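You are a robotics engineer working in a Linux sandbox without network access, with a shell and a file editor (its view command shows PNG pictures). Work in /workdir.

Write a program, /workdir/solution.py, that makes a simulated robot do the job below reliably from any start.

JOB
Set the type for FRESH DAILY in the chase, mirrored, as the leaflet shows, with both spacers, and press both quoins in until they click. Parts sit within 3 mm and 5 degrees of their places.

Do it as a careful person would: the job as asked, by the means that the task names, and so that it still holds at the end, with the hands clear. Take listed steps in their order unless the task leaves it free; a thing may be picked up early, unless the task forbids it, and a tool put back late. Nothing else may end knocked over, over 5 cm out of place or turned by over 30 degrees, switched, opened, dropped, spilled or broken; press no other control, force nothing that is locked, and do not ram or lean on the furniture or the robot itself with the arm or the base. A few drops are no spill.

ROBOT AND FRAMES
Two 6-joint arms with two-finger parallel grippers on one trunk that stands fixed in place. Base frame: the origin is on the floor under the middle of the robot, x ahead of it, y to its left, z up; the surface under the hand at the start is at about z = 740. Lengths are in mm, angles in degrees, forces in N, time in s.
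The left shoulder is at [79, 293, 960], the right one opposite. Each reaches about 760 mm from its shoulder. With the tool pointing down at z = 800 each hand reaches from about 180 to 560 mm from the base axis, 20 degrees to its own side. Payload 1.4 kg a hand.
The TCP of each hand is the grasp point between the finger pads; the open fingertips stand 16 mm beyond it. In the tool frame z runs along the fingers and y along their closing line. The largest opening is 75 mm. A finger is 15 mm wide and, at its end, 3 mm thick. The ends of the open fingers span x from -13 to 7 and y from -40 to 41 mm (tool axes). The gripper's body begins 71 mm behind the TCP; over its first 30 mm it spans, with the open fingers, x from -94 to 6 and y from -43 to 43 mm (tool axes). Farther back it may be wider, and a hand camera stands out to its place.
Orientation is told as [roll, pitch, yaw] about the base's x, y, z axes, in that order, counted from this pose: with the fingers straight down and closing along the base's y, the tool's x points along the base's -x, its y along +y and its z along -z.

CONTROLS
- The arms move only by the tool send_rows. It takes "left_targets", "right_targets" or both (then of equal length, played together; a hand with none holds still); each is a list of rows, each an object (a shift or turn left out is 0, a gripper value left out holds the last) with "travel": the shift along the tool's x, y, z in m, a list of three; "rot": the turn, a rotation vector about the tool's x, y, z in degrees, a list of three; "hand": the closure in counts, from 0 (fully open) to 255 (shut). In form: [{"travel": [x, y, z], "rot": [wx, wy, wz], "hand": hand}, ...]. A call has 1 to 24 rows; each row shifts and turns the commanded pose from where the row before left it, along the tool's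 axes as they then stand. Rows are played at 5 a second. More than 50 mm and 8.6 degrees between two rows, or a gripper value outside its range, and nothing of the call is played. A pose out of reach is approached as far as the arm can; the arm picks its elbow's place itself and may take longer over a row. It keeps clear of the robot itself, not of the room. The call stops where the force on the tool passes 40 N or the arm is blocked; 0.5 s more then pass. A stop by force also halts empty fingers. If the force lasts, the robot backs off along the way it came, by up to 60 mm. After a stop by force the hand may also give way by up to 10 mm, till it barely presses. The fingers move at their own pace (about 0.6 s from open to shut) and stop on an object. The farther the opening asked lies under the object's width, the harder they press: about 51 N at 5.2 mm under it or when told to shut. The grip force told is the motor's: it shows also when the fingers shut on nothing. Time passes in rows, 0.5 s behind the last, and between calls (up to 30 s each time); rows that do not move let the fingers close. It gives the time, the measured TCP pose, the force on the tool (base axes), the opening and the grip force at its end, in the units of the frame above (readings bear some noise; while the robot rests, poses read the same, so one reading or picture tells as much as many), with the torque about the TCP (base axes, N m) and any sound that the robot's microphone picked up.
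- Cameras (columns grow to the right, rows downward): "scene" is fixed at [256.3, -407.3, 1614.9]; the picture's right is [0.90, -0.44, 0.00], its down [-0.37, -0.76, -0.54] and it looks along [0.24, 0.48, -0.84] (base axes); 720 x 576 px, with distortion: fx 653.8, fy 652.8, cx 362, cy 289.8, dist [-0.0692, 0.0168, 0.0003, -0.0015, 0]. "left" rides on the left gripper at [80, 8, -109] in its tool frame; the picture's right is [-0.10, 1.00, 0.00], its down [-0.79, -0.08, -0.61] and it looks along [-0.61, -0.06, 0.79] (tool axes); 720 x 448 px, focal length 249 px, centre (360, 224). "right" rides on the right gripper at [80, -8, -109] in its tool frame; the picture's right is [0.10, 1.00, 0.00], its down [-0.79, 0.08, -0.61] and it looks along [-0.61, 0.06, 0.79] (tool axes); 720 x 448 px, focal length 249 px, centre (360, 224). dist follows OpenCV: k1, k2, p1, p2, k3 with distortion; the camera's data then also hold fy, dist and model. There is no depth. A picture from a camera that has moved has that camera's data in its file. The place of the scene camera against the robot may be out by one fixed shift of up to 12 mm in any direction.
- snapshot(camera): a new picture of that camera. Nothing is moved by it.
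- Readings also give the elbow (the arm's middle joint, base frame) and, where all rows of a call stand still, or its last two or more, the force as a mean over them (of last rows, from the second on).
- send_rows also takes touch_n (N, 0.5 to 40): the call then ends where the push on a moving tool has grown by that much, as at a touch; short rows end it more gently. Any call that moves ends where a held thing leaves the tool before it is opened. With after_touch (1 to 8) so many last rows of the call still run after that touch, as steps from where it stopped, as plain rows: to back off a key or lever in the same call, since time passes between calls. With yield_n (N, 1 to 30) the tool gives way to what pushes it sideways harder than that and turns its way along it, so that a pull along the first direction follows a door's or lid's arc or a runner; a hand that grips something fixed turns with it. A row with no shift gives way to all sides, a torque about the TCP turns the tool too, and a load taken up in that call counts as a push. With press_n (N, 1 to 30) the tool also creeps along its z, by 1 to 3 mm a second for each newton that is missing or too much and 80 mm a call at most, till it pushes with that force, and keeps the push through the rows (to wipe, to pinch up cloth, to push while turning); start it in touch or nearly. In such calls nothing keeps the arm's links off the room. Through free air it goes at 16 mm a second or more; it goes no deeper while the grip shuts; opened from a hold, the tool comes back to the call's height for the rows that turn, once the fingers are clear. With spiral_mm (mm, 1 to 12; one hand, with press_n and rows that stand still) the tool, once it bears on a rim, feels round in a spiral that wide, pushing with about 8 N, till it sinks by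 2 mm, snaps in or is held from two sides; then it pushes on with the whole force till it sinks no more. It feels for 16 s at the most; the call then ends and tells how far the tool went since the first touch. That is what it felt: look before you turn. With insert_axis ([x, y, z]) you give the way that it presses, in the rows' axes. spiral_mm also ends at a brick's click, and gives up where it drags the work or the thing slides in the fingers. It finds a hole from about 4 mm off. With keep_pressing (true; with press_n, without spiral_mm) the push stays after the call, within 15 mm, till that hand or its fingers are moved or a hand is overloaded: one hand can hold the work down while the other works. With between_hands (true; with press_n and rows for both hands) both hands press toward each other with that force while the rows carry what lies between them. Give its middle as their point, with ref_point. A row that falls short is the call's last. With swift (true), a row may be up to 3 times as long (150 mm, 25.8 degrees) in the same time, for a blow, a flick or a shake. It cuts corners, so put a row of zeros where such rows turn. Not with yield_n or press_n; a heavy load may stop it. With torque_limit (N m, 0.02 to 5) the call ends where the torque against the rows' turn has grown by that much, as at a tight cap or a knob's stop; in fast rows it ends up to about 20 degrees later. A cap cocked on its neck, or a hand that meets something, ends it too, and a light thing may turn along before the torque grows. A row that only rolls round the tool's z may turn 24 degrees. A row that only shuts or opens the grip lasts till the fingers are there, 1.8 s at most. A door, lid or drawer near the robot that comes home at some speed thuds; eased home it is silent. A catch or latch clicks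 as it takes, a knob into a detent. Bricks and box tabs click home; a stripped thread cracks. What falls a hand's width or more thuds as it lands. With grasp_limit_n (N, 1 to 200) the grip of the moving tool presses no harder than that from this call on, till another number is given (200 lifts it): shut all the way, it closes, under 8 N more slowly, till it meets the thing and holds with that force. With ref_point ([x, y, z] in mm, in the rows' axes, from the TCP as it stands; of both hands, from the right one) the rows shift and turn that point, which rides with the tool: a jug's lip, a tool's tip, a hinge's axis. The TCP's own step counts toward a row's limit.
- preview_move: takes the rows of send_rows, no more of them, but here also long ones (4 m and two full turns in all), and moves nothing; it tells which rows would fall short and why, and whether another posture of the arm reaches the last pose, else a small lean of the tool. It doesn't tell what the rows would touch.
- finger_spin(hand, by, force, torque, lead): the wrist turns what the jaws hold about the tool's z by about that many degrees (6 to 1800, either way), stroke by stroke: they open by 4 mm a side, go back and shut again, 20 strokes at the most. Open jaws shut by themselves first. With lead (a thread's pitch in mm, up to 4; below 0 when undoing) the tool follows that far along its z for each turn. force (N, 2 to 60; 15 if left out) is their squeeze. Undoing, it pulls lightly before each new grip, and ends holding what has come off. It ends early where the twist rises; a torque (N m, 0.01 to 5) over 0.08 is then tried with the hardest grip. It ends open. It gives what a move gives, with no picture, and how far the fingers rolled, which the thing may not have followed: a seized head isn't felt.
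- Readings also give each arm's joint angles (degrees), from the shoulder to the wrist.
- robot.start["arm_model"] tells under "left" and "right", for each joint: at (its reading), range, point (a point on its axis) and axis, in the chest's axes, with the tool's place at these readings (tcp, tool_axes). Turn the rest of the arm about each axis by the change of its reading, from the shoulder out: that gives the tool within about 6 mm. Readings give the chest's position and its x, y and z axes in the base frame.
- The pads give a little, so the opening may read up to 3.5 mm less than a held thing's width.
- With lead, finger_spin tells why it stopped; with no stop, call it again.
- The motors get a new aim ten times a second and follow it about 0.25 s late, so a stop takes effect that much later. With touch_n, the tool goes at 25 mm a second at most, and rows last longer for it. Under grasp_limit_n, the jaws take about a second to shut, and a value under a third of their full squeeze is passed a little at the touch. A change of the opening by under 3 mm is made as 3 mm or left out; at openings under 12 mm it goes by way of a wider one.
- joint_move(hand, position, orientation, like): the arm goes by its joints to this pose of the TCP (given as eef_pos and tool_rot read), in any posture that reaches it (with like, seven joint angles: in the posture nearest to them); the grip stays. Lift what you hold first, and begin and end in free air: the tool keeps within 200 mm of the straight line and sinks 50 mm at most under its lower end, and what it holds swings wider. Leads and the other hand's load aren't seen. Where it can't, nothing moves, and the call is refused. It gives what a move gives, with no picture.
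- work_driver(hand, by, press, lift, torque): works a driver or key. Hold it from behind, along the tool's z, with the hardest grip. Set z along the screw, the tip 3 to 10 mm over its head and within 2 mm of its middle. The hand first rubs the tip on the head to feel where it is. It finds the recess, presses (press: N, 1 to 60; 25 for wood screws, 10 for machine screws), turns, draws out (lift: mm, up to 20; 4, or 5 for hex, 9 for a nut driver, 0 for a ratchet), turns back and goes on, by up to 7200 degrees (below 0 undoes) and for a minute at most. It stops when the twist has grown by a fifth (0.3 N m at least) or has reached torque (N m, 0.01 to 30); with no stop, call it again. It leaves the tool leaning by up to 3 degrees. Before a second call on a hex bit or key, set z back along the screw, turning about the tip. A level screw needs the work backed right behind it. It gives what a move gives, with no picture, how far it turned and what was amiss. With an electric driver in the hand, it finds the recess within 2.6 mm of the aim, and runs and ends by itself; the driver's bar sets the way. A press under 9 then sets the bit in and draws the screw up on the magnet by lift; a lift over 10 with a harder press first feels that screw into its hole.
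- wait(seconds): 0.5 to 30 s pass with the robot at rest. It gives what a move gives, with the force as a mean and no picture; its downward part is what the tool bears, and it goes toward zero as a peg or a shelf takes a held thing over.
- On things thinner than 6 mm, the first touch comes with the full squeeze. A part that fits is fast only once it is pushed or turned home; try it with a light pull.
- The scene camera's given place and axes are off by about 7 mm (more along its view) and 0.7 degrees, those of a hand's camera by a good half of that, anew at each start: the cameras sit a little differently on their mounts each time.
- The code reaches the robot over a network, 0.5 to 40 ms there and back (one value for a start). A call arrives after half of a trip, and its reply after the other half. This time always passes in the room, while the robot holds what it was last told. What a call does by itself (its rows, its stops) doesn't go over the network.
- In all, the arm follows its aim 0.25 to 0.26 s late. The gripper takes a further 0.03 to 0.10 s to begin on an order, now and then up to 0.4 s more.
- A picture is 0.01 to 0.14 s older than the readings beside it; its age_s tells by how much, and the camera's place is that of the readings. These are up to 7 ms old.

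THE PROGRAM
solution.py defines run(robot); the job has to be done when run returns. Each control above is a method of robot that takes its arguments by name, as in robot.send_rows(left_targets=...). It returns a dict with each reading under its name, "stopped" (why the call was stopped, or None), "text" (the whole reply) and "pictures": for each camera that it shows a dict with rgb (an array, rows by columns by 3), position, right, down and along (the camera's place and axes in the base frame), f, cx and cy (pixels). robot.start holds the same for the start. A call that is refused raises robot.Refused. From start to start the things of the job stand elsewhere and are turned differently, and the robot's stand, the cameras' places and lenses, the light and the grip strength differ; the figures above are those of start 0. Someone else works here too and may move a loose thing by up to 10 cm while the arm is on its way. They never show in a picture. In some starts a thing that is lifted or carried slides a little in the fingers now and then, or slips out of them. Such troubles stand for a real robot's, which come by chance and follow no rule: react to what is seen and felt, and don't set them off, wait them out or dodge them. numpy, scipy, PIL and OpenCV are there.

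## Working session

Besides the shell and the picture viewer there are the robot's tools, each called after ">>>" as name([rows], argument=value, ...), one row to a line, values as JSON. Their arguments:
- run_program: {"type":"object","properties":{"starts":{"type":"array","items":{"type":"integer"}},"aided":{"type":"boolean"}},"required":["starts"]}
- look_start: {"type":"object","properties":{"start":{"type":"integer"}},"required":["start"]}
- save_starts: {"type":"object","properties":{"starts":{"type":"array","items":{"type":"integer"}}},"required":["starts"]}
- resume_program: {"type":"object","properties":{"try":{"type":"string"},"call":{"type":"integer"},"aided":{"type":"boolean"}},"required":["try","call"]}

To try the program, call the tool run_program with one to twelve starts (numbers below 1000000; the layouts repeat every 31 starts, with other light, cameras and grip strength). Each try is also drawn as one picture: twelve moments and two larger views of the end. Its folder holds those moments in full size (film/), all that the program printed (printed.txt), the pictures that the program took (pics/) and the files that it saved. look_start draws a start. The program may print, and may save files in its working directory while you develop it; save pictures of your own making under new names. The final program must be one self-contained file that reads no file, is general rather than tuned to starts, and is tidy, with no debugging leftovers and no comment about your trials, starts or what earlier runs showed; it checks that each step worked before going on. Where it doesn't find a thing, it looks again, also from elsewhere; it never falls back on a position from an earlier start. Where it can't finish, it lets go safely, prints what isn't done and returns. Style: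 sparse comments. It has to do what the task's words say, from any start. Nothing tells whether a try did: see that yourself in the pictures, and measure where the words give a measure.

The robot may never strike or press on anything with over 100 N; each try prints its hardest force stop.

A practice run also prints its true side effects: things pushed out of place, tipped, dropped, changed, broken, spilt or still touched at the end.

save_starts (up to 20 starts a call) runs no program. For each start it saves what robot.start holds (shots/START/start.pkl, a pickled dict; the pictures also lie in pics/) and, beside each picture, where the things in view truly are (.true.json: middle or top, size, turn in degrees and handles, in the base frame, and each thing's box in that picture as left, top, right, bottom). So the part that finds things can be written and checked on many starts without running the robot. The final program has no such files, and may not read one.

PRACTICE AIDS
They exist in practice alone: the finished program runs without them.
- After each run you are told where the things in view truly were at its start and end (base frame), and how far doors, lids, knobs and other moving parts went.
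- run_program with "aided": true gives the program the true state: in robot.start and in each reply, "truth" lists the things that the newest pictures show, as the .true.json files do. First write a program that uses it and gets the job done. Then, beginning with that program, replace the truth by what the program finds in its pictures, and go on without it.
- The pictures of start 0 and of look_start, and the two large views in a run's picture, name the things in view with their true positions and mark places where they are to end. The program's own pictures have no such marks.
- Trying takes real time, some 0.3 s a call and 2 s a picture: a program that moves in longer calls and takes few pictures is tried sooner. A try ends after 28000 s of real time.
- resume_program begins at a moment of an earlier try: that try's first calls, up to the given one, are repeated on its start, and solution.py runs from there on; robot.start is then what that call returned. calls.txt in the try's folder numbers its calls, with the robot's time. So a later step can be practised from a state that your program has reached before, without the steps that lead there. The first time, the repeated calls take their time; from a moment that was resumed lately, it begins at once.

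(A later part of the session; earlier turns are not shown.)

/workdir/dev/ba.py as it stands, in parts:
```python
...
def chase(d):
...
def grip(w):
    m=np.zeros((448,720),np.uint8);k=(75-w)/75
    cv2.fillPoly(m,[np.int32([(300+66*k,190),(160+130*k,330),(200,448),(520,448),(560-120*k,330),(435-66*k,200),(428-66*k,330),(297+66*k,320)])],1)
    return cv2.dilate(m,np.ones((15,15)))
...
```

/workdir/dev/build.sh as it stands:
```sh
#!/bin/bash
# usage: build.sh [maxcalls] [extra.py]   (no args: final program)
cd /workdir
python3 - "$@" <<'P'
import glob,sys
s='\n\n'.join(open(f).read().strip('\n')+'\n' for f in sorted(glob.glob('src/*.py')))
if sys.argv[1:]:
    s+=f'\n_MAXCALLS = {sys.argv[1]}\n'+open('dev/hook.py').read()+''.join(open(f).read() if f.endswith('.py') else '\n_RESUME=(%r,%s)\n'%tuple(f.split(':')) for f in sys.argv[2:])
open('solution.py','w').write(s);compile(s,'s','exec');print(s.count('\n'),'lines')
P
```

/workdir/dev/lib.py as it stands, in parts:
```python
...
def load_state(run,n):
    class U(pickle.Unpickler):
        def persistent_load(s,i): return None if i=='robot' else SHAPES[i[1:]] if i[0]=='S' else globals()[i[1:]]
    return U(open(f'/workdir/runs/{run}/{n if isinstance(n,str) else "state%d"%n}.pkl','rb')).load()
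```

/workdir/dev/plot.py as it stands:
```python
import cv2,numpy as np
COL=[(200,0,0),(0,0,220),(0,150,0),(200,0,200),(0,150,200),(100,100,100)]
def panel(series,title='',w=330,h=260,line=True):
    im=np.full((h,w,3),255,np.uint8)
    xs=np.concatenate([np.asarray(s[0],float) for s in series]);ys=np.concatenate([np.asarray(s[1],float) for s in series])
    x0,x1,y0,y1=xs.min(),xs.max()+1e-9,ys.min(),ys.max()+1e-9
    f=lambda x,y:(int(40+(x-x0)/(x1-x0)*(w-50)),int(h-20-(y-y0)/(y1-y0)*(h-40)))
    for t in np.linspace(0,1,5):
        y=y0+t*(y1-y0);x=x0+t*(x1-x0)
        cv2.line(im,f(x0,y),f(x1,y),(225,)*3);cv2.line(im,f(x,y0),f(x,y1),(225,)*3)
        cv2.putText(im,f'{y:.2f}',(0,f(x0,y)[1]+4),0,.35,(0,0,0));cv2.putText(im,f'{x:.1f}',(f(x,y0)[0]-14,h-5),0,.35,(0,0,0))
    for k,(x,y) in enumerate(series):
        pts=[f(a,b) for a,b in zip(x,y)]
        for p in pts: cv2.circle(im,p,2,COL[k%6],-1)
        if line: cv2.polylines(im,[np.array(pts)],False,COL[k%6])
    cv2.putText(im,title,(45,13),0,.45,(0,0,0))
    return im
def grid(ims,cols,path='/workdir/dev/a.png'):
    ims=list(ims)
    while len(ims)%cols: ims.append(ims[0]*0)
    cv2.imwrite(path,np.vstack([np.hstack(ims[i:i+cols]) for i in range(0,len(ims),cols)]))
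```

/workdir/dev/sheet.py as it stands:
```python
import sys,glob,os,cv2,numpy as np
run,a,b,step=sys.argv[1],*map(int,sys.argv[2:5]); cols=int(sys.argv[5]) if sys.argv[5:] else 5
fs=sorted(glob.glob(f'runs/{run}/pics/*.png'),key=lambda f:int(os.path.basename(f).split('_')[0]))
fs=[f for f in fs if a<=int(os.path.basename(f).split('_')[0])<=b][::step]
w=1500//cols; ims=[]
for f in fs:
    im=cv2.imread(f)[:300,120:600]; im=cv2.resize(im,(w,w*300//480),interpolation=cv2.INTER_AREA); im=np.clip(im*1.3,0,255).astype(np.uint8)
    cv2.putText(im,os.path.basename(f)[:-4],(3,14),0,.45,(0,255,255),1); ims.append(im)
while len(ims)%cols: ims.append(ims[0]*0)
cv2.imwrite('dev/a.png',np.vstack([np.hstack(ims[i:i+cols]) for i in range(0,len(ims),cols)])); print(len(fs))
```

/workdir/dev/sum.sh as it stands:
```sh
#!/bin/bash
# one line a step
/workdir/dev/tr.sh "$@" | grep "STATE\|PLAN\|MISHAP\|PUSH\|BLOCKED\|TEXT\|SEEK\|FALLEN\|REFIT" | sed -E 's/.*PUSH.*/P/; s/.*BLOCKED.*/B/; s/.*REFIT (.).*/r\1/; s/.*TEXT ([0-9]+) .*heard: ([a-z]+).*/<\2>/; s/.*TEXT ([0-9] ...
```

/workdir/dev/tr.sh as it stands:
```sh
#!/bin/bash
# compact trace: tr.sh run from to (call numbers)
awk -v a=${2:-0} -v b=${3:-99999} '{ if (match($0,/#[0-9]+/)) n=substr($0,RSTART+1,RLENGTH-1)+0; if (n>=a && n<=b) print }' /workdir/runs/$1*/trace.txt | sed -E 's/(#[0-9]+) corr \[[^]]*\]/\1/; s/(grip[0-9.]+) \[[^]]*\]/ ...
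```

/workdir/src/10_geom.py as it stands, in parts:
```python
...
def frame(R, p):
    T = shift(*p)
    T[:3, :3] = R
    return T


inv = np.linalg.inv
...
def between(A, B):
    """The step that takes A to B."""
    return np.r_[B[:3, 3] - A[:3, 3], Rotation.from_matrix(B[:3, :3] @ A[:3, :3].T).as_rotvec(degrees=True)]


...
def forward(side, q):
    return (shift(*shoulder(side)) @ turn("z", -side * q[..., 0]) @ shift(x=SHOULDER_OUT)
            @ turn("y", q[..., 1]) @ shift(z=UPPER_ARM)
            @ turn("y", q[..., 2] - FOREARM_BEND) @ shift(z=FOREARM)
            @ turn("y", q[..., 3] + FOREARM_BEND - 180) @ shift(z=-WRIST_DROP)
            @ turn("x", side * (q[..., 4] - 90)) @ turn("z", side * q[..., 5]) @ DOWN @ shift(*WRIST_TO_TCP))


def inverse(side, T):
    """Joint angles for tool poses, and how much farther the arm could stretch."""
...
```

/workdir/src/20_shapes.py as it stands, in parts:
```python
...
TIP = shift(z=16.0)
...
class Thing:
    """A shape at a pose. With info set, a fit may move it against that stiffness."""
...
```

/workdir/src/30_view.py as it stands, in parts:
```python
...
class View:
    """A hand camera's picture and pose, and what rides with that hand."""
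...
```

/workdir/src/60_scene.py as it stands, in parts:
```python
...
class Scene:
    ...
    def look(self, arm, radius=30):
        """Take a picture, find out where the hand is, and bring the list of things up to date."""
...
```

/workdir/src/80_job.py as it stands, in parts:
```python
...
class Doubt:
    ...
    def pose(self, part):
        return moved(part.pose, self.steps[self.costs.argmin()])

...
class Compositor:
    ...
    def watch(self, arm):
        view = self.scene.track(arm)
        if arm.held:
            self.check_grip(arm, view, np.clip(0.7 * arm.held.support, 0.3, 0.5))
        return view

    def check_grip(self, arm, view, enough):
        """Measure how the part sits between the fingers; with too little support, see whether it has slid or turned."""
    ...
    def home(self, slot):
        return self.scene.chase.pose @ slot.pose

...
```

View /workdir/dev/a.png

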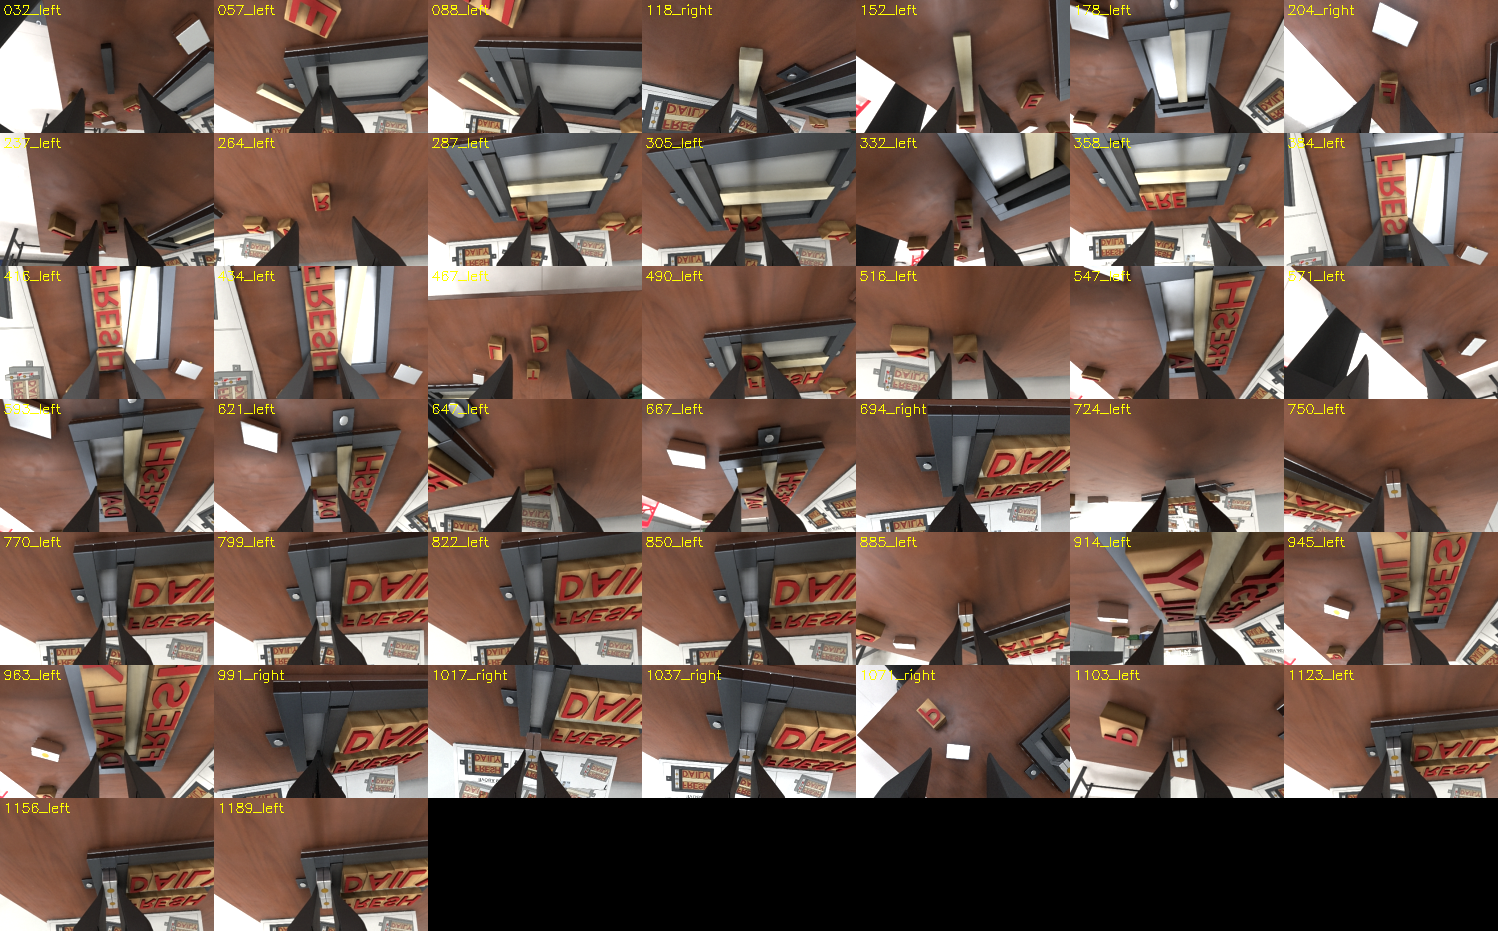

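```bash
cd /workdir && sed -n 1,78p src/50_arm.py; sed -n 101,164p src/50_arm.py
```

```text
# ---------------------------------------------------------------- arms

class Mishap(Exception):
    """A step went wrong in a way that calls for a fresh look."""


# By joint, in degrees: the lead that overcomes friction, its growth with reach, and what a kick needs on top.
FRICTION = np.array([0.46, 0.95, 1.1, 1.25, 1.15, 0.95])
FRICTION_BY_REACH = np.array([-0.29, 1.18, 0, 0, 0, 0])
KICK = np.array([0.55, 0.8, 0.2, 0.25, 0.35, 0.3])
KICK_GAIN = np.array([0.45, 0.52, 0.45, 0.35, 0.37, 0.39])
LEAST_SCATTER = np.array([0.15, 0.1, 0.25, 0.08, 0.05, 0.05])
MOST_SCATTER = np.array([0.22, 0.28, 0.35, 0.22, 0.12, 0.15])
JOINT_STIFFNESS = np.array([80, 80, 80, 10, 10, 10]) * 1000 * np.radians(1) ** 2  # N mm a square degree
JOINT_SETS = np.array(list(itertools.product((0, 1), repeat=6)))[1:]
ROW_SHIFT, ROW_TURN, ROWS = 48.0, 8.4, 24


class Arm:
    """One soft arm: offsets its joints' friction and learns from pictures where its hand truly is."""

    def __init__(self, robot, name):
        self.robot, self.name, self.side = robot, name, SIDE[name]
        self.neutral, self.friction, self.urge = np.array([0, -0.1, -0.15, 0, -0.1, 0]), FRICTION.copy(), np.zeros(6)
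        self.errors, self.doubt = np.zeros(9), np.diag([2.0] * 6 + [8.0] * 3) ** 2
        self.residue = np.eye(4)
        self.held = self.grip = None
        self.clicks = 0
        self.read(robot.start)
        picture = robot.start["pictures"][name]
        self.balance = colour_balance(picture["rgb"])
        view, hand = View(picture), Thing("hand", self.pose, hand_shape(self.opening))
        view.info = stiffness([2.2, 2.2, 5, 0.22, 0.22, 0.22], view.pose[:3, :3])
        adjust([view], [hand], reaches=(14, 10, 6, 4, 2.5, 1.5))
        self.mount = inv(hand.pose) @ view.pose
        self.anchor()

    def read(self, reply):
        self.reply = reply
        self.q = np.delete(reply[self.name + "_joint angles"], 2)
        self.opening = reply[self.name + "_grip_width"]
        self.listen(reply)

    def listen(self, reply):
        """Count the quoins that are heard to click home, less those that are heard to spring out."""
        sounds = " ".join(re.findall("heard:(.*)", reply["text"]))
        self.clicks += len(re.findall("snap|click", sounds)) - sounds.count("pop")

    def pose_at(self, q):
        return shift(*self.errors[6:]) @ forward(self.side, q + self.errors[:6]) @ self.residue

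    @property
    def pose(self):
        return self.pose_at(self.q)

    def joints(self, pose):
        q, slack = inverse(self.side, shift(*-self.errors[6:]) @ pose @ inv(self.residue))
        return q - self.errors[:6], slack

    def strain(self, poses):
        """A cost for poses near the limits of the arm, infinite beyond them."""
        q, slack = self.joints(poses)
        room = np.minimum(q - JOINT_RANGE[0], JOINT_RANGE[1] - q).min(-1)
        possible = (slack > 5) & (room > 5) & (self.side * poses[:, 1, 3] > -230)
        gap, near = np.full(len(poses), 99.0), possible & (poses[:, 0, 3] < 360)
        gap[near] = plate_gap(forward(self.side, q[near]))
        cost = 6 * ramp(slack, 45, 5) ** 2 + 14 * ramp(slack, 24, 5) + 3 * ramp(room, 20, 5) + 6 * ramp(gap, 30, 8) ** 2
        return np.where(possible & (gap > 8), cost + abs(q[:, 5]) / 150 + abs(q[:, 4] - 90) / 60, np.inf)

    def slopes(self, pivot):
        q = self.q + self.errors[:6]
        return jacobian(self.side, q, self.residue @ inv(self.pose) @ pivot)

    def descent(self, pivot):
        """The way that the shoulder alone takes a frame for each millimetre down, and the millimetres to a degree."""
        slope = self.slopes(pivot)[:3, 1]
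        return slope / -slope[2], -slope[2]

    def play(self, commands, **row):
        rows = []
        for command in commands:
            a, b = forward(self.side, self.command), forward(self.side, command)
            step = between(a, b)
            count = 1 + int(max(norm(step[:3]) / ROW_SHIFT, norm(step[3:]) / ROW_TURN))
            for i in range(count):
                axes = blend(a, b, i / count)[:3, :3] / count
                rows.append(dict(row, travel=(step[:3] @ axes / 1000).tolist(), rot=(step[3:] @ axes).tolist()))
            self.command = command
        for i in range(0, len(rows), ROWS):
            self.read(self.robot.send_rows(**{self.name + "_targets": rows[i:i + ROWS]}))
            reason = self.reply["stopped"] or "out of reach" in self.reply["text"] and "a pose was out of reach"
            if reason:
                self.anchor()
                raise Mishap(reason)

    def anchor(self):
        """Set the commanded pose afresh, as rows only tell changes of it."""
        self.command = self.q + self.neutral
        pose = forward(self.side, self.command) @ DOWN
        angles = Rotation.from_matrix(pose[:3, :3]).as_euler("xyz", degrees=True)
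        try:
            self.read(self.robot.joint_move(hand=self.name, position=pose[:3, 3].tolist(), orientation=angles.tolist()))
        except self.robot.Refused:
            self.command = self.q

    def lead(self, way):
        return self.neutral + np.sign(way) * (self.friction + FRICTION_BY_REACH * np.sin(np.radians(self.q[1])))

    def learn(self, way, shortfall):
        shortfall = np.clip(shortfall, -0.8, 0.8) * (way != 0)
        self.neutral = np.clip(self.neutral + 0.2 * shortfall, -0.9, 0.9)
        self.friction = np.clip(self.friction + 0.06 * np.sign(way) * shortfall, 0.6 * FRICTION, 1.4 * FRICTION)

    def follow(self, path, learn=True):
        """Go through these joint angles, each joint's command leading it by its friction."""
        at, way, commands = self.q, np.zeros(6), []
        for q in np.clip(path, JOINT_RANGE[0] + 2, JOINT_RANGE[1] - 2):
            moves = abs(q - at) > 0.2
            way, at = np.where(moves, q - at, way), np.where(moves, q, at)
            commands.append(q + self.lead(way))
        self.urge = np.zeros(6)
        self.play([self.q + 0.7 * (commands[0] - path[0]), *commands, commands[-1]])
        self.learn(way * learn, path[-1] - self.q)

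    def line(self, a, b, pace=35.0):
        step = between(a, b)
        count = 1 + int(max(norm(step[:3]) / pace, norm(step[3:]) / 7))
        return [self.joints(blend(a, b, (i + 1) / count))[0] for i in range(count)]

    def go(self, pose, pace=15.0):
        self.follow(self.line(self.pose, pose, pace))

    def jog(self, change):
        """Turn joints by a little; one that is to turn less than it would slip gets a short kick."""
        start, way, small = self.q, np.sign(change), abs(change) < 0.5
        urge = np.maximum(way * self.urge, 0)
        rest = start + change + self.lead(way * ~small) + 0.6 * way * urge * ~small
        kick = start + self.lead(way) + way * (KICK + urge) + change / KICK_GAIN
        self.play([start + self.neutral, np.where(small, kick, rest), rest])
        stuck = way * (self.q - start) < 0.35 * abs(change)
        self.urge = way * np.where(stuck, np.minimum(urge + np.minimum(abs(change) + 0.1, 0.4), 2), 0.4 * urge)
```

```bash
cd /workdir && python3 dev/sheet.py 037_start219 866 942 1 4; awk '$2>895 && $2<942 {printf "%s:%s%s ",$1,$2,substr($4,1,2)}' runs/037_start219/calls.txt; python3 - <<'P'
import glob,json,os
print()
for f in sorted(glob.glob('runs/037_start219/pics/9[0-3]?_*.json')):
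    j=json.load(open(f)); print(os.path.basename(f),j['position'],[round(x,2) for x in j['along']])
P
```

```text
21
844:895.8se 845:895.9sn 846:901.0jo 847:905.9se 848:905.9sn 849:907.0se 850:907.9se 851:909.6se 852:909.7sn 853:911.0se 854:911.0sn 855:912.9se 856:912.9sn 857:914.8se 858:914.8sn 859:916.3se 860:917.2se 861:922.5se 862:923.3se 863:923.3sn 864:925.6se 865:925.7sn 866:927.1se 867:927.1sn 868:927.9se 869:928.8se 870:930.9se 871:931.7se 872:932.6se 873:932.6sn 874:933.6jo 875:937.0se 876:937.0sn 877:938.0se 878:938.9se 879:940.8se 880:940.8sn 
901_left.json [351.9, -54.3, 940.6] [0.71, 0.34, -0.61]
904_left.json [517.9, 179.9, 858.6] [-0.02, -0.99, -0.15]
908_left.json [520.7, 182.5, 832.1] [-0.03, -0.99, -0.14]
910_left.json [519.2, 182.5, 833.0] [-0.04, -0.99, -0.13]
912_left.json [518.6, 180.6, 813.7] [-0.03, -0.99, -0.14]
914_left.json [516.9, 181.0, 813.9] [-0.04, -0.99, -0.13]
919_left.json [349.2, 265.6, 939.3] [0.02, -0.1, -0.99]
921_left.json [350.9, 260.6, 904.1] [0.01, -0.08, -1.0]
924_left.json [346.8, 260.9, 898.8] [0.01, -0.08, -1.0]
930_left.json [346.4, 260.8, 944.6] [0.01, -0.08, -1.0]
933_left.json [290.6, 360.6, 904.0] [0.38, -0.68, -0.63]
937_left.json [292.4, 364.7, 881.9] [0.39, -0.67, -0.63]
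939_left.json [292.1, 363.9, 861.6] [0.39, -0.68, -0.63]
```

View /workdir/dev/a.png

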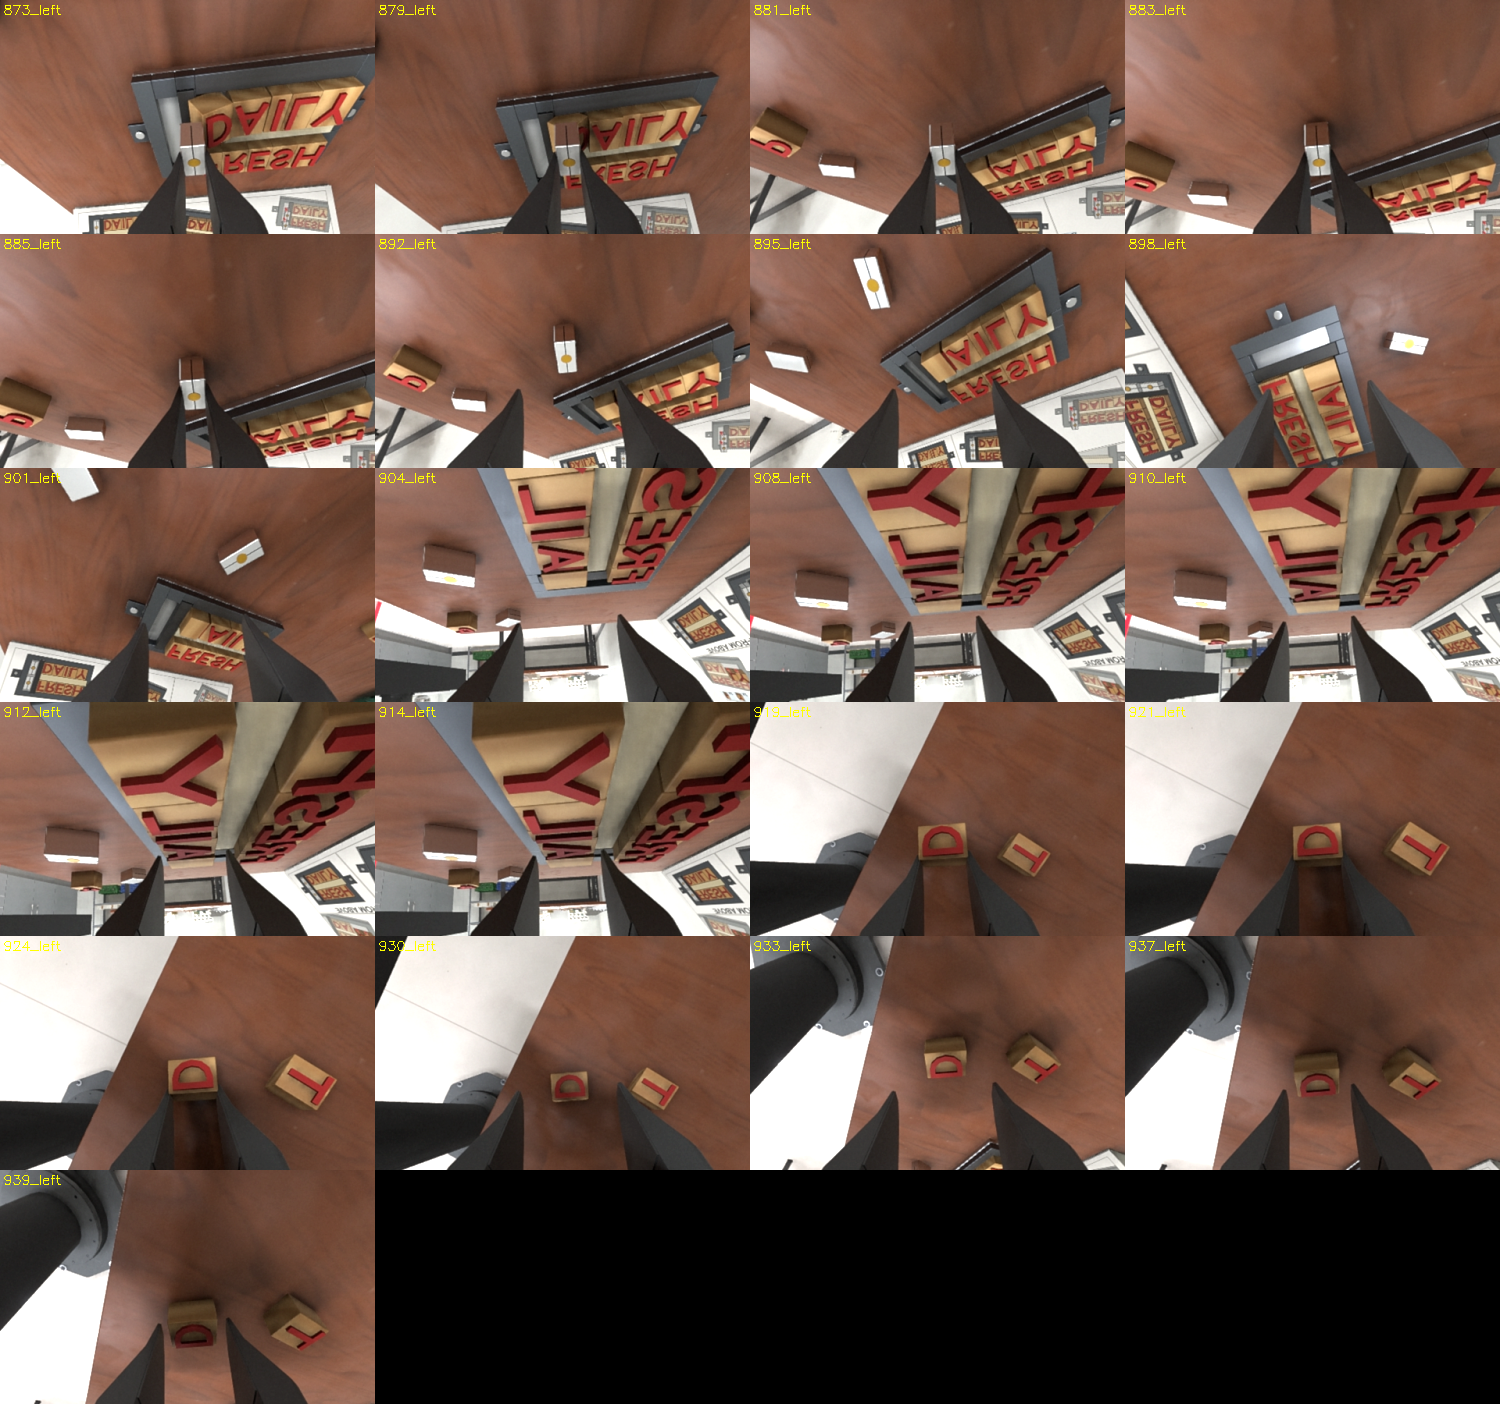

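```bash
cd /workdir && python3 dev/sheet.py 037_start219 838 875 1 4; awk '$2>838 && $2<885 {printf "%s:%s%s ",$1,$2,substr($4,1,2)}' runs/037_start219/calls.txt; python3 - <<'P'
import glob,json,os
import numpy as np
print()
for f in sorted(glob.glob('runs/037_start219/pics/[78]??_*.json')):
    t=int(os.path.basename(f)[:3])
    if 755<t<880:
        j=json.load(open(f)); R=np.array([j['right'],j['down'],j['along']]).T
        M=np.array([[-0.10,1,0],[-0.79,-0.08,-0.61],[-0.61,-0.06,0.79]]).T
        tip=np.array(j['position'])+R@M.T@(np.array([0,0,16])-[80,8,-109])
        print(t,tip.round(1).tolist(),end='; ')
P
```

```text
9
794:839.0se 795:839.1sn 796:840.3se 797:840.3sn 798:842.1se 799:843.1se 800:843.1sn 801:844.3se 802:844.3sn 803:845.8se 804:845.8sn 805:847.4se 806:848.1jo 807:848.9se 808:849.6se 809:852.2se 810:853.0jo 811:853.7se 812:854.4se 813:856.0se 814:856.8jo 815:857.5se 816:858.2se 817:860.2se 818:860.2sn 819:862.6se 820:863.3jo 821:864.2se 822:864.9se 823:866.0se 824:866.1sn 825:872.4se 826:872.5sn 827:875.0se 828:875.0sn 829:876.2se 830:876.3sn 831:877.1se 832:878.0se 833:880.2se 834:880.9se 835:882.0se 836:882.1sn 837:883.2jo 
756 [564.2, -4.6, 813.5]; 758 [565.6, -6.7, 791.9]; 760 [566.5, -7.0, 793.6]; 762 [566.4, -7.0, 793.6]; 764 [566.5, -6.7, 793.6]; 766 [566.7, -6.3, 793.4]; 768 [566.5, -6.3, 793.5]; 770 [563.2, -5.5, 780.4]; 772 [565.1, -5.0, 775.5]; 774 [567.6, -5.7, 777.9]; 777 [566.9, -6.2, 778.5]; 783 [568.2, -6.2, 781.0]; 785 [563.6, -4.9, 779.2]; 787 [563.7, -5.2, 779.4]; 789 [565.5, -6.5, 784.1]; 792 [559.9, -5.2, 775.4]; 799 [562.4, -6.2, 786.4]; 801 [570.2, -10.1, 785.2]; 803 [571.1, -10.0, 784.8]; 805 [571.8, -10.0, 784.7]; 807 [572.1, -9.7, 784.8]; 809 [572.7, -10.0, 784.3]; 812 [572.0, -10.2, 786.2]; 818 [570.8, -8.4, 786.6]; 820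 [570.4, -8.1, 788.5]; 822 [564.4, -4.7, 789.1]; 824 [568.3, -7.2, 792.2]; 827 [561.7, -4.8, 774.6]; 832 [562.8, -5.3, 779.1]; 834 [569.1, -5.9, 777.0]; 836 [569.7, -6.1, 780.9]; 839 [568.6, -6.1, 777.0]; 846 [570.1, -5.9, 780.4]; 848 [565.4, -5.2, 781.3]; 850 [565.8, -5.6, 781.5]; 852 [566.7, -6.2, 782.5]; 855 [561.7, -4.9, 774.4]; 857 [561.9, -4.8, 775.1]; 859 [589.4, -20.5, 804.9]; 873 [529.3, 9.7, 810.1]; 879 [520.7, 16.5, 819.7]; 
```

View /workdir/dev/a.png

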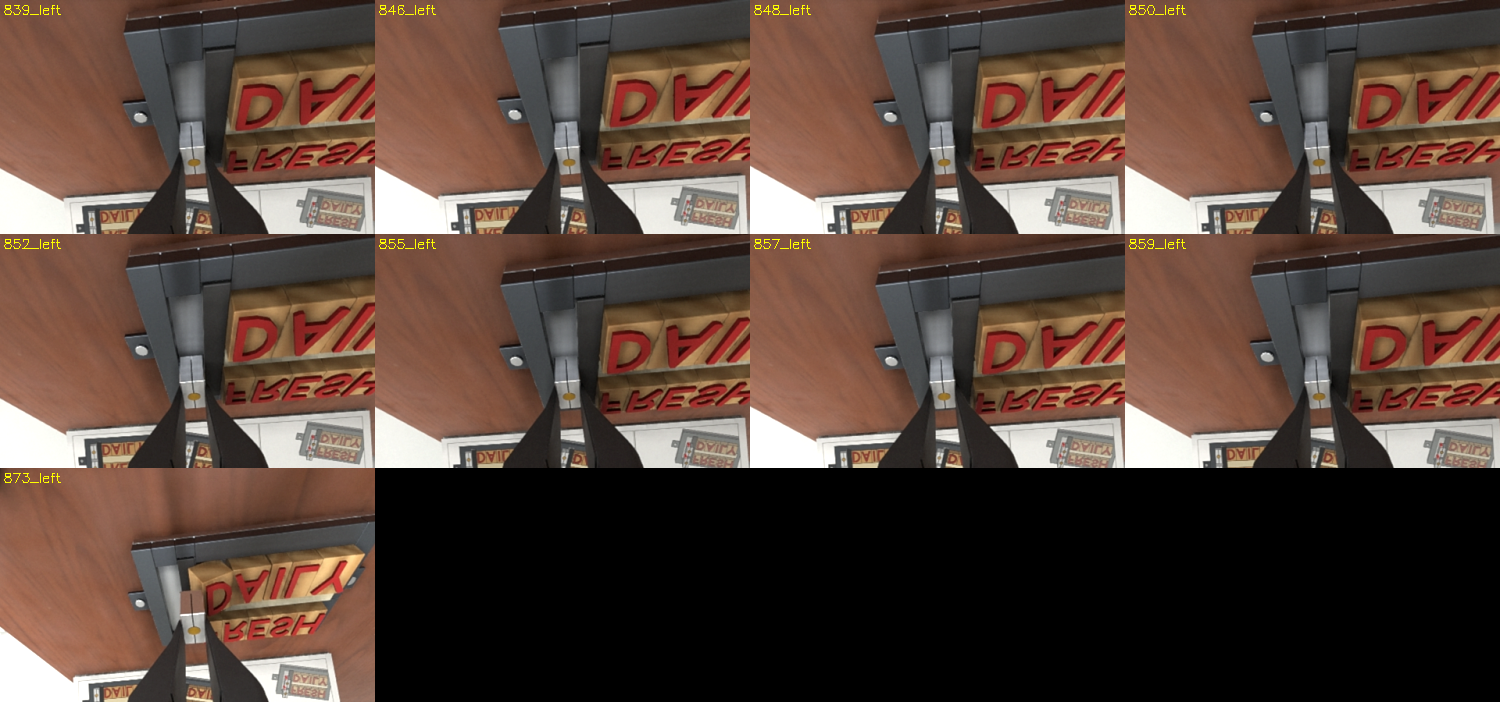

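```bash
cd /workdir && sed -n 60,135p src/20_shapes.py | cut -c1-150; sed -n 215,250p src/20_shapes.py
```

```text
TYPE_CASE = {
    "F": (22, [stem(6.5), [(9, 12.5), (-9, 12.5)], [(9, 0), (-6, 0)]]),
    "R": (26, [stem(8.5), [(11, 12.5), *arc(-1, 6.25, 7.5, 6.25, 90, 270), (11, 0)], [(0, 0), (-9.5, -14)]]),
    "E": (24, [stem(7.5), [(10, 12.5), (-10, 12.5)], [(10, 0), (-7, 0)], [(10, -12.5), (-10, -12.5)]]),
    "S": (24, [arc(0, 6.25, 7.5, 6.25, 170, -90), arc(0, -6.25, 7.5, 6.25, 90, 350)]),
    "H": (28, [stem(9.5), stem(-9.5), [(12, 0), (-12, 0)]]),
    "D": (27, [stem(9), [(11.5, 12.5), *arc(3, 0, 12, 12.5, 90, 270), (11.5, -12.5)]]),
    "A": (30, [[(0, 14.3), (11, -14.3)], [(0, 14.3), (-11, -14.3)], [(7, -5), (-7, -5)]]),
    "I": (15, [stem(0)]),
    "L": (22, [stem(6.5), [(9, -12.5), (-9, -12.5)]]),
    "Y": (30, [[(0, 0), (0, -15)], [(0, -1), (11.3, 14.3)], [(0, -1), (-11.3, 14.3)]]),
    "P": (26, [stem(8.5), [(11, 12.5), *arc(-1, 5.5, 7.5, 7, 90, 270), (11, -1.5)]]),
    "T": (26, [stem(0), [(11, 12.5), (-11, 12.5)]]),
}
FACE, RELIEF = 13.8, 3.25


def glyph_picture(strokes):
    """The glyph at 10 pixels a millimetre; columns run along the block's x and rows along its y."""
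    picture = np.zeros((481, 481), np.uint8)
    for stroke in strokes:
        line = np.array(stroke, float)[:, ::-1] * [0.983, -0.983]
        steps = unit(np.diff(line, axis=0))
        side = unit(np.vstack([steps, steps[-1:]]) + np.vstack([steps[:1], steps]))[:, ::-1] * [2.33, -2.33]
        outline = np.vstack([line + side, (line - side)[::-1]])
        cv2.fillPoly(picture, [np.int32(np.round((outline + 24) * 160))], 1, shift=4)
    return picture


def letter_shape(name):
    width, strokes = TYPE_CASE[name]
    shape = Shape((18, width / 2, FACE), "z" if name in "SHI" else "")
    shape.add_box(-shape.half, shape.half - RELIEF * UP, WOOD, 0.7, 0.13)
    shape.glyph = glyph_picture(strokes)
    for contour in cv2.findContours(shape.glyph, cv2.RETR_LIST, cv2.CHAIN_APPROX_NONE)[0]:
        line = np.c_[contour[:, 0] / 10 - 24, np.full(len(contour), FACE)]
        ahead, behind = unit(np.roll(line, -10, 0) - line), unit(line - np.roll(line, 10, 0))
        keep = np.flatnonzero((ahead * behind).sum(1) > 0.93)[::16]
        tangents = unit(ahead + behind)[keep]
        outward = np.cross(UP, tangents)
        for sign in (1, -1):
            face = np.broadcast_to(sign * UP, outward.shape)
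            shape.add_samples(line[keep] - (sign < 0) * RELIEF * UP, tangents=tangents,
                              normals=np.stack([face, outward], 1), across=np.stack([-outward, -face], 1) * 5,
                              material=RED, weights=(1, 0.5, 0) if sign > 0 else (0, 0.7, 0))
    return shape


def bar_shape(half, material, bevel=0.08):
    shape = Shape(half, "xyz")
    return shape.add_box(-shape.half, shape.half, material, 0.6, bevel)


BOSS = 1.5
GLINT = 1.4  # how far the shine on a lying quoin's bevel reaches down its side


def quoin_shape():
    shape = Shape((19, 9, 12), "z")
    return shape.add_box(-shape.half, shape.half - BOSS * UP, BRIGHT, 1, 0.08)


BED, RIM = 8.0, 18.0
CHASE_OUT, CHASE_IN = (62.2, 95.4), (46.33, 79.45)
END_NOTCH, SIDE_NOTCH = (9.6, 85.9), (51.9, -45.8, -61.0)
CHASE_AND_LUGS = [(CORNERS + UP) * half for half in ((*CHASE_OUT, RIM / 2), (13, 119, 2))]


def chase_shape():
    (a, b), (c, d), (e, f), (g, h, k) = CHASE_OUT, CHASE_IN, END_NOTCH, SIDE_NOTCH
    shape = Shape((a, b, RIM))
    walls = [(0, f, b), (e, d, b), (c, h, b), (g, -b, b), (c, -b, k), (0, -b, -d)]
    for (x, y0, y1), s in itertools.product(walls, (1, -1)):
        shape.add_solid(planes_of((min(s * x, s * a), y0, 0), (max(s * x, s * a), y1, RIM)))
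    inner = [(e, f), (e, d), (c, d), (c, h), (g, h), (g, k), (c, k), (c, -d)]
    inner += [(-x, y) for x, y in reversed(inner)]


class Thing:
    """A shape at a pose. With info set, a fit may move it against that stiffness."""

    def __init__(self, kind, pose, shape=None):
        self.kind, self.pose, self.shape = kind, pose, shape or SHAPES[kind]
        self.info = None
        self.slot, self.failures = None, []
        self.support = self.seen = self.score = self.clarity = self.boss = 0.0

    @property
    def place(self):
        return self.pose[:3, 3]

    @property
    def bottom(self):
        return self.place[2] - abs(self.pose[2, :3]) @ self.shape.half

    @property
    def flat(self):
        return abs(self.pose[2, :3]).max() > 0.9999

    @property
    def sure(self):
        return self.score > (0.7 if self.kind in TYPE_CASE else 0.55)

    def corners(self):
        return carry(self.pose, CORNERS * self.shape.half)

    def solids(self):
        return self.shape.solids @ inv(self.pose)
```

```bash
cd /workdir && cat > solution.py <<'P'
def run(robot):
    s = robot.start
    print([l for l in s["text"].split("\n") if not l.startswith(("right_", "chest", "left_elbow"))])
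    r = robot.snapshot(camera="left")
    tr = r["truth"]
    tr = tr["things"] if isinstance(tr, dict) and "things" in tr else tr
    if isinstance(tr, dict):
        tr = sum((v["things"] if isinstance(v, dict) else v for v in tr.values()), [])
    print([(t["name"], t["centre"], t["yaw"], t["tilt"]) for t in tr if any(w in t["name"] for w in ("quoin", "short", "letter d", "letter f"))])
    print(r["left_eef_pos"], r["left_force"], r["left_joint angles"])
P
```

```text
(no output)
```

>>> resume_program(try="037_start219", call=801, aided=true)

```text
start 219: the program crashed; ended at 844 s after 1 calls; force stops 0; side effects: type quoin0 is still touched; picture: runs/039_start219/film.png
truly, at the start (base frame, mm): letter f block middle [474.0, -149.0, 754.0], turned 57.0 degrees; letter r block middle [591.0, 364.0, 754.0], turned -93.0 degrees; letter e block middle [440.0, 14.0, 754.0], turned 149.0 degrees; letter s block middle [410.0, 241.0, 754.0], turned 108.0 degrees; letter h block middle [373.0, -32.0, 754.0], turned -137.0 degrees; letter d block middle [338.0, 323.0, 754.0], turned -86.0 degrees; letter a block middle [663.0, 276.0, 754.0], turned 97.0 degrees; letter i block middle [314.0, 2.0, 754.0], turned 58.0 degrees; letter l block middle [353.0, 245.0, 754.0], turned -103.0 degrees; letter y block middle [640.0, 213.0, 754.0], turned -11.0 degrees; long spacer middle [595.0, -56.0, 746.0], turned 29.0 degrees; short spacer middle [364.0, 89.0, 746.0], turned 20.0 degrees; spring quoin middle [443.0, 174.0, 749.0], turned 66.0 degrees; spring quoin middle [414.0, -109.0, 749.0], turned 130.0 degrees; letter t block middle [420.0, 307.0, 754.0], turned -96.0 degrees; letter p block middle [345.0, -98.0, 754.0], turned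 -90.0 degrees
truly, at the end (base frame, mm): letter f block middle [568.0, 37.0, 762.0], turned -90.0 degrees; letter r block middle [568.0, 61.0, 762.0], turned -90.0 degrees; letter e block middle [568.0, 86.0, 762.0], turned -90.0 degrees; letter s block middle [568.0, 110.0, 762.0], turned -90.0 degrees; letter h block middle [568.0, 136.0, 762.0], turned 90.0 degrees; letter d block middle [513.0, 40.0, 762.0], turned -90.0 degrees; letter a block middle [513.0, 68.0, 762.0], turned -90.0 degrees; letter i block middle [513.0, 90.0, 762.0], turned 90.0 degrees; letter l block middle [513.0, 109.0, 762.0], turned -90.0 degrees; letter y block middle [512.0, 135.0, 762.0], turned -90.0 degrees; long spacer middle [541.0, 92.0, 754.0], turned 90.0 degrees; short spacer middle [539.0, 19.0, 755.0], turned 90.0 degrees; spring quoin middle [556.0, 3.0, 760.0], turned 90.0 degrees; spring quoin middle [414.0, -109.0, 749.0], turned 130.0 degrees; leaflet middle [778.0, 18.0, 873.0], turned -90.0 degrees; letter p block middle [345.0, -98.0, 754.0], turned -90.0 degrees
['clock: 844.3', 'left_eef_pos: [554.4, -4.4, 788.9]', 'left_tool_rot: [-5.1, -24.4, 3.4]', 'left_force: [-2.9, 0.7, -0.3]', 'left_moment: [0.03, -0.01, -0.01]', 'left_grip_width: 16.5', 'left_gripper_force: 49.8', 'left_joint angles: [32.0, 70.4, 0.0, 38.4, 48.0, 99.5, 32.3]', "left joints allow a turn about the tool's z of: [150.0, -80.0]"]
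[('letter f block', [568.0, 37.0, 762.0], -90.0, 0), ('letter d block', [513.0, 40.0, 762.0], -90.0, 0), ('short spacer', [539.0, 19.0, 755.0], 90.0, 0), ('spring quoin', [556.0, 3.0, 760.0], 90.0, 0), ('spring quoin', [414.0, -109.0, 749.0], 130.0, 90)]
Traceback (most recent call last):
  File "solution.py", line 10, in run
    print(r["left_eef_pos"], r["left_force"], r["left_joint angles"])
          ~^^^^^^^^^^^^^^^^
KeyError: 'left_eef_pos'
```

>>> resume_program(try="037_start219", call=803, aided=true)

```text
start 219: the program crashed; ended at 846 s after 1 calls; force stops 0; side effects: type quoin0 is still touched; picture: runs/040_start219/film.png
truly, at the start (base frame, mm): letter f block middle [474.0, -149.0, 754.0], turned 57.0 degrees; letter r block middle [591.0, 364.0, 754.0], turned -93.0 degrees; letter e block middle [440.0, 14.0, 754.0], turned 149.0 degrees; letter s block middle [410.0, 241.0, 754.0], turned 108.0 degrees; letter h block middle [373.0, -32.0, 754.0], turned -137.0 degrees; letter d block middle [338.0, 323.0, 754.0], turned -86.0 degrees; letter a block middle [663.0, 276.0, 754.0], turned 97.0 degrees; letter i block middle [314.0, 2.0, 754.0], turned 58.0 degrees; letter l block middle [353.0, 245.0, 754.0], turned -103.0 degrees; letter y block middle [640.0, 213.0, 754.0], turned -11.0 degrees; long spacer middle [595.0, -56.0, 746.0], turned 29.0 degrees; short spacer middle [364.0, 89.0, 746.0], turned 20.0 degrees; spring quoin middle [443.0, 174.0, 749.0], turned 66.0 degrees; spring quoin middle [414.0, -109.0, 749.0], turned 130.0 degrees; letter t block middle [420.0, 307.0, 754.0], turned -96.0 degrees; letter p block middle [345.0, -98.0, 754.0], turned -90.0 degrees
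truly, at the end (base frame, mm): letter f block middle [568.0, 37.0, 762.0], turned -90.0 degrees; letter r block middle [568.0, 61.0, 762.0], turned -90.0 degrees; letter e block middle [568.0, 86.0, 762.0], turned -90.0 degrees; letter s block middle [568.0, 110.0, 762.0], turned -90.0 degrees; letter h block middle [568.0, 136.0, 762.0], turned 90.0 degrees; letter d block middle [513.0, 40.0, 762.0], turned -90.0 degrees; letter a block middle [513.0, 68.0, 762.0], turned -90.0 degrees; letter i block middle [513.0, 90.0, 762.0], turned 90.0 degrees; letter l block middle [513.0, 109.0, 762.0], turned -90.0 degrees; letter y block middle [512.0, 135.0, 762.0], turned -90.0 degrees; long spacer middle [541.0, 92.0, 754.0], turned 90.0 degrees; short spacer middle [539.0, 19.0, 754.0], turned 90.0 degrees; spring quoin middle [560.0, 2.0, 760.0], turned 90.0 degrees; spring quoin middle [414.0, -109.0, 749.0], turned 130.0 degrees; leaflet middle [778.0, 18.0, 873.0], turned -90.0 degrees; letter p block middle [345.0, -98.0, 754.0], turned -90.0 degrees
['clock: 845.8', 'left_eef_pos: [580.5, -18.9, 817.5]', 'left_tool_rot: [-9.4, -28.3, 5.2]', 'left_force: [-7.1, 2.3, 6.2]', 'left_moment: [0.07, 0.0, 0.03]', 'left_grip_width: 16.5', 'left_gripper_force: 49.8', 'left_joint angles: [31.7, 76.8, 0.0, 20.8, 54.0, 98.6, 32.3]', "left joints allow a turn about the tool's z of: [0.0, -80.0]"]
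[('letter f block', [568.0, 37.0, 762.0], -90.0, 0), ('letter d block', [513.0, 40.0, 762.0], -90.0, 0), ('short spacer', [539.0, 19.0, 754.0], 90.0, 0), ('spring quoin', [560.0, 2.0, 760.0], 90.0, 1), ('spring quoin', [414.0, -109.0, 749.0], 130.0, 90)]
Traceback (most recent call last):
  File "solution.py", line 10, in run
    print(r["left_eef_pos"], r["left_force"], r["left_joint angles"])
          ~^^^^^^^^^^^^^^^^
KeyError: 'left_eef_pos'
```

```bash
cd /workdir && bash dev/build.sh; W=120 dev/sum.sh 038_start219 | tail -12; cat > dev/tre219.py <<'P'
from lib import *
c=load_state('038_start219',int(sys.argv[1])); sc=c.scene; arm=[a for a in c.arms if a.name=='left'][0]
run='runs/037_start219'
fs=[f for f in sorted(glob.glob(f'{run}/pics/[78]??_left.png')) if 755<int(os.path.basename(f)[:3])<860]
def pic(f):
    p=json.load(open(f[:-4]+'.json'));p['rgb']=cv2.imread(f)[...,::-1].copy(); return p
q801=np.array([32.0,70.4,38.4,48.0,99.5,32.3]); M=inv(forward(arm.side,q801))@View(pic(f'{run}/pics/857_left.png')).pose
class R:
    def snapshot(s,camera): return dict(text='',pictures={'left':s.p})
arm.robot=R()
slot=c.slots[-2]; home=c.home(slot)
for i,f in enumerate(fs):
    arm.robot.p=pic(f); arm.q=inverse(arm.side,View(arm.robot.p).pose@inv(M))[0]; arm.opening=16.5
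    if i==0:
        sc.look(arm); continue
    if i==1:
        sc.look(arm); tip=arm.pose@TIP
        arm.held=Thing('quoin',frame(home[:3,:3],tip[:3,3]+[0,0,-2.5])); arm.grip=inv(arm.pose)@arm.held.pose; arm.grip[1,3]=0
        sc.loose=[t for t in sc.loose if t.kind!='quoin']
        for _ in range(2): c.check_grip(arm,sc.look(arm),0.6)
    s=arm.pose; g=arm.grip
    try: c.watch(arm)
    except Mishap as e: print(e)
    print(os.path.basename(f)[:3],'q',arm.q.round(1).tolist(),'corr',between(s,arm.pose).round(1).tolist(),'ch %.2f'%sc.chase.support,'g %.2f'%arm.held.support,between(g,arm.grip)[[0,2,4]].round(1).tolist(),'at',between(home,arm.held.pose).round(1).tolist())
P
```

```text
2152 lines
579 Y lw36 27>27 641,206>513,130 rs rE rA 
630 quoin rw38 50>-40 445,168>562,-4 !! step the fingers did not get round quoin 
660 quoin lw38 -30>48/12 444,166>420,130 ; lw18 27>27 420,130>562,-4 
695 quoin lw18 27>27 419,130>562,-4 P P <snap> P 
743 P rE rA 
761 quoin rw38 -30>48/12 412,-114>420,-120 ; lw18 20>20 420,-120>516,-4 
787 quoin lw18 20>20 417,-123>516,-4 P P P P P P P P P 
899 P P P P rE rS rq 
933 SEEK quoin [515.1 -3.8 760] FALLEN 942 ('quoin', array([508.1, -2.8, 766.3]), array([-.4, 0 , .9]), np.float64(.84),
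942 ASIDE quoin lw18 19/22>41 508,-2>510,-90 
967 quoin rw18 27>27 508,-87>516,-4 P P <snap> P rE 
1002 rE
```

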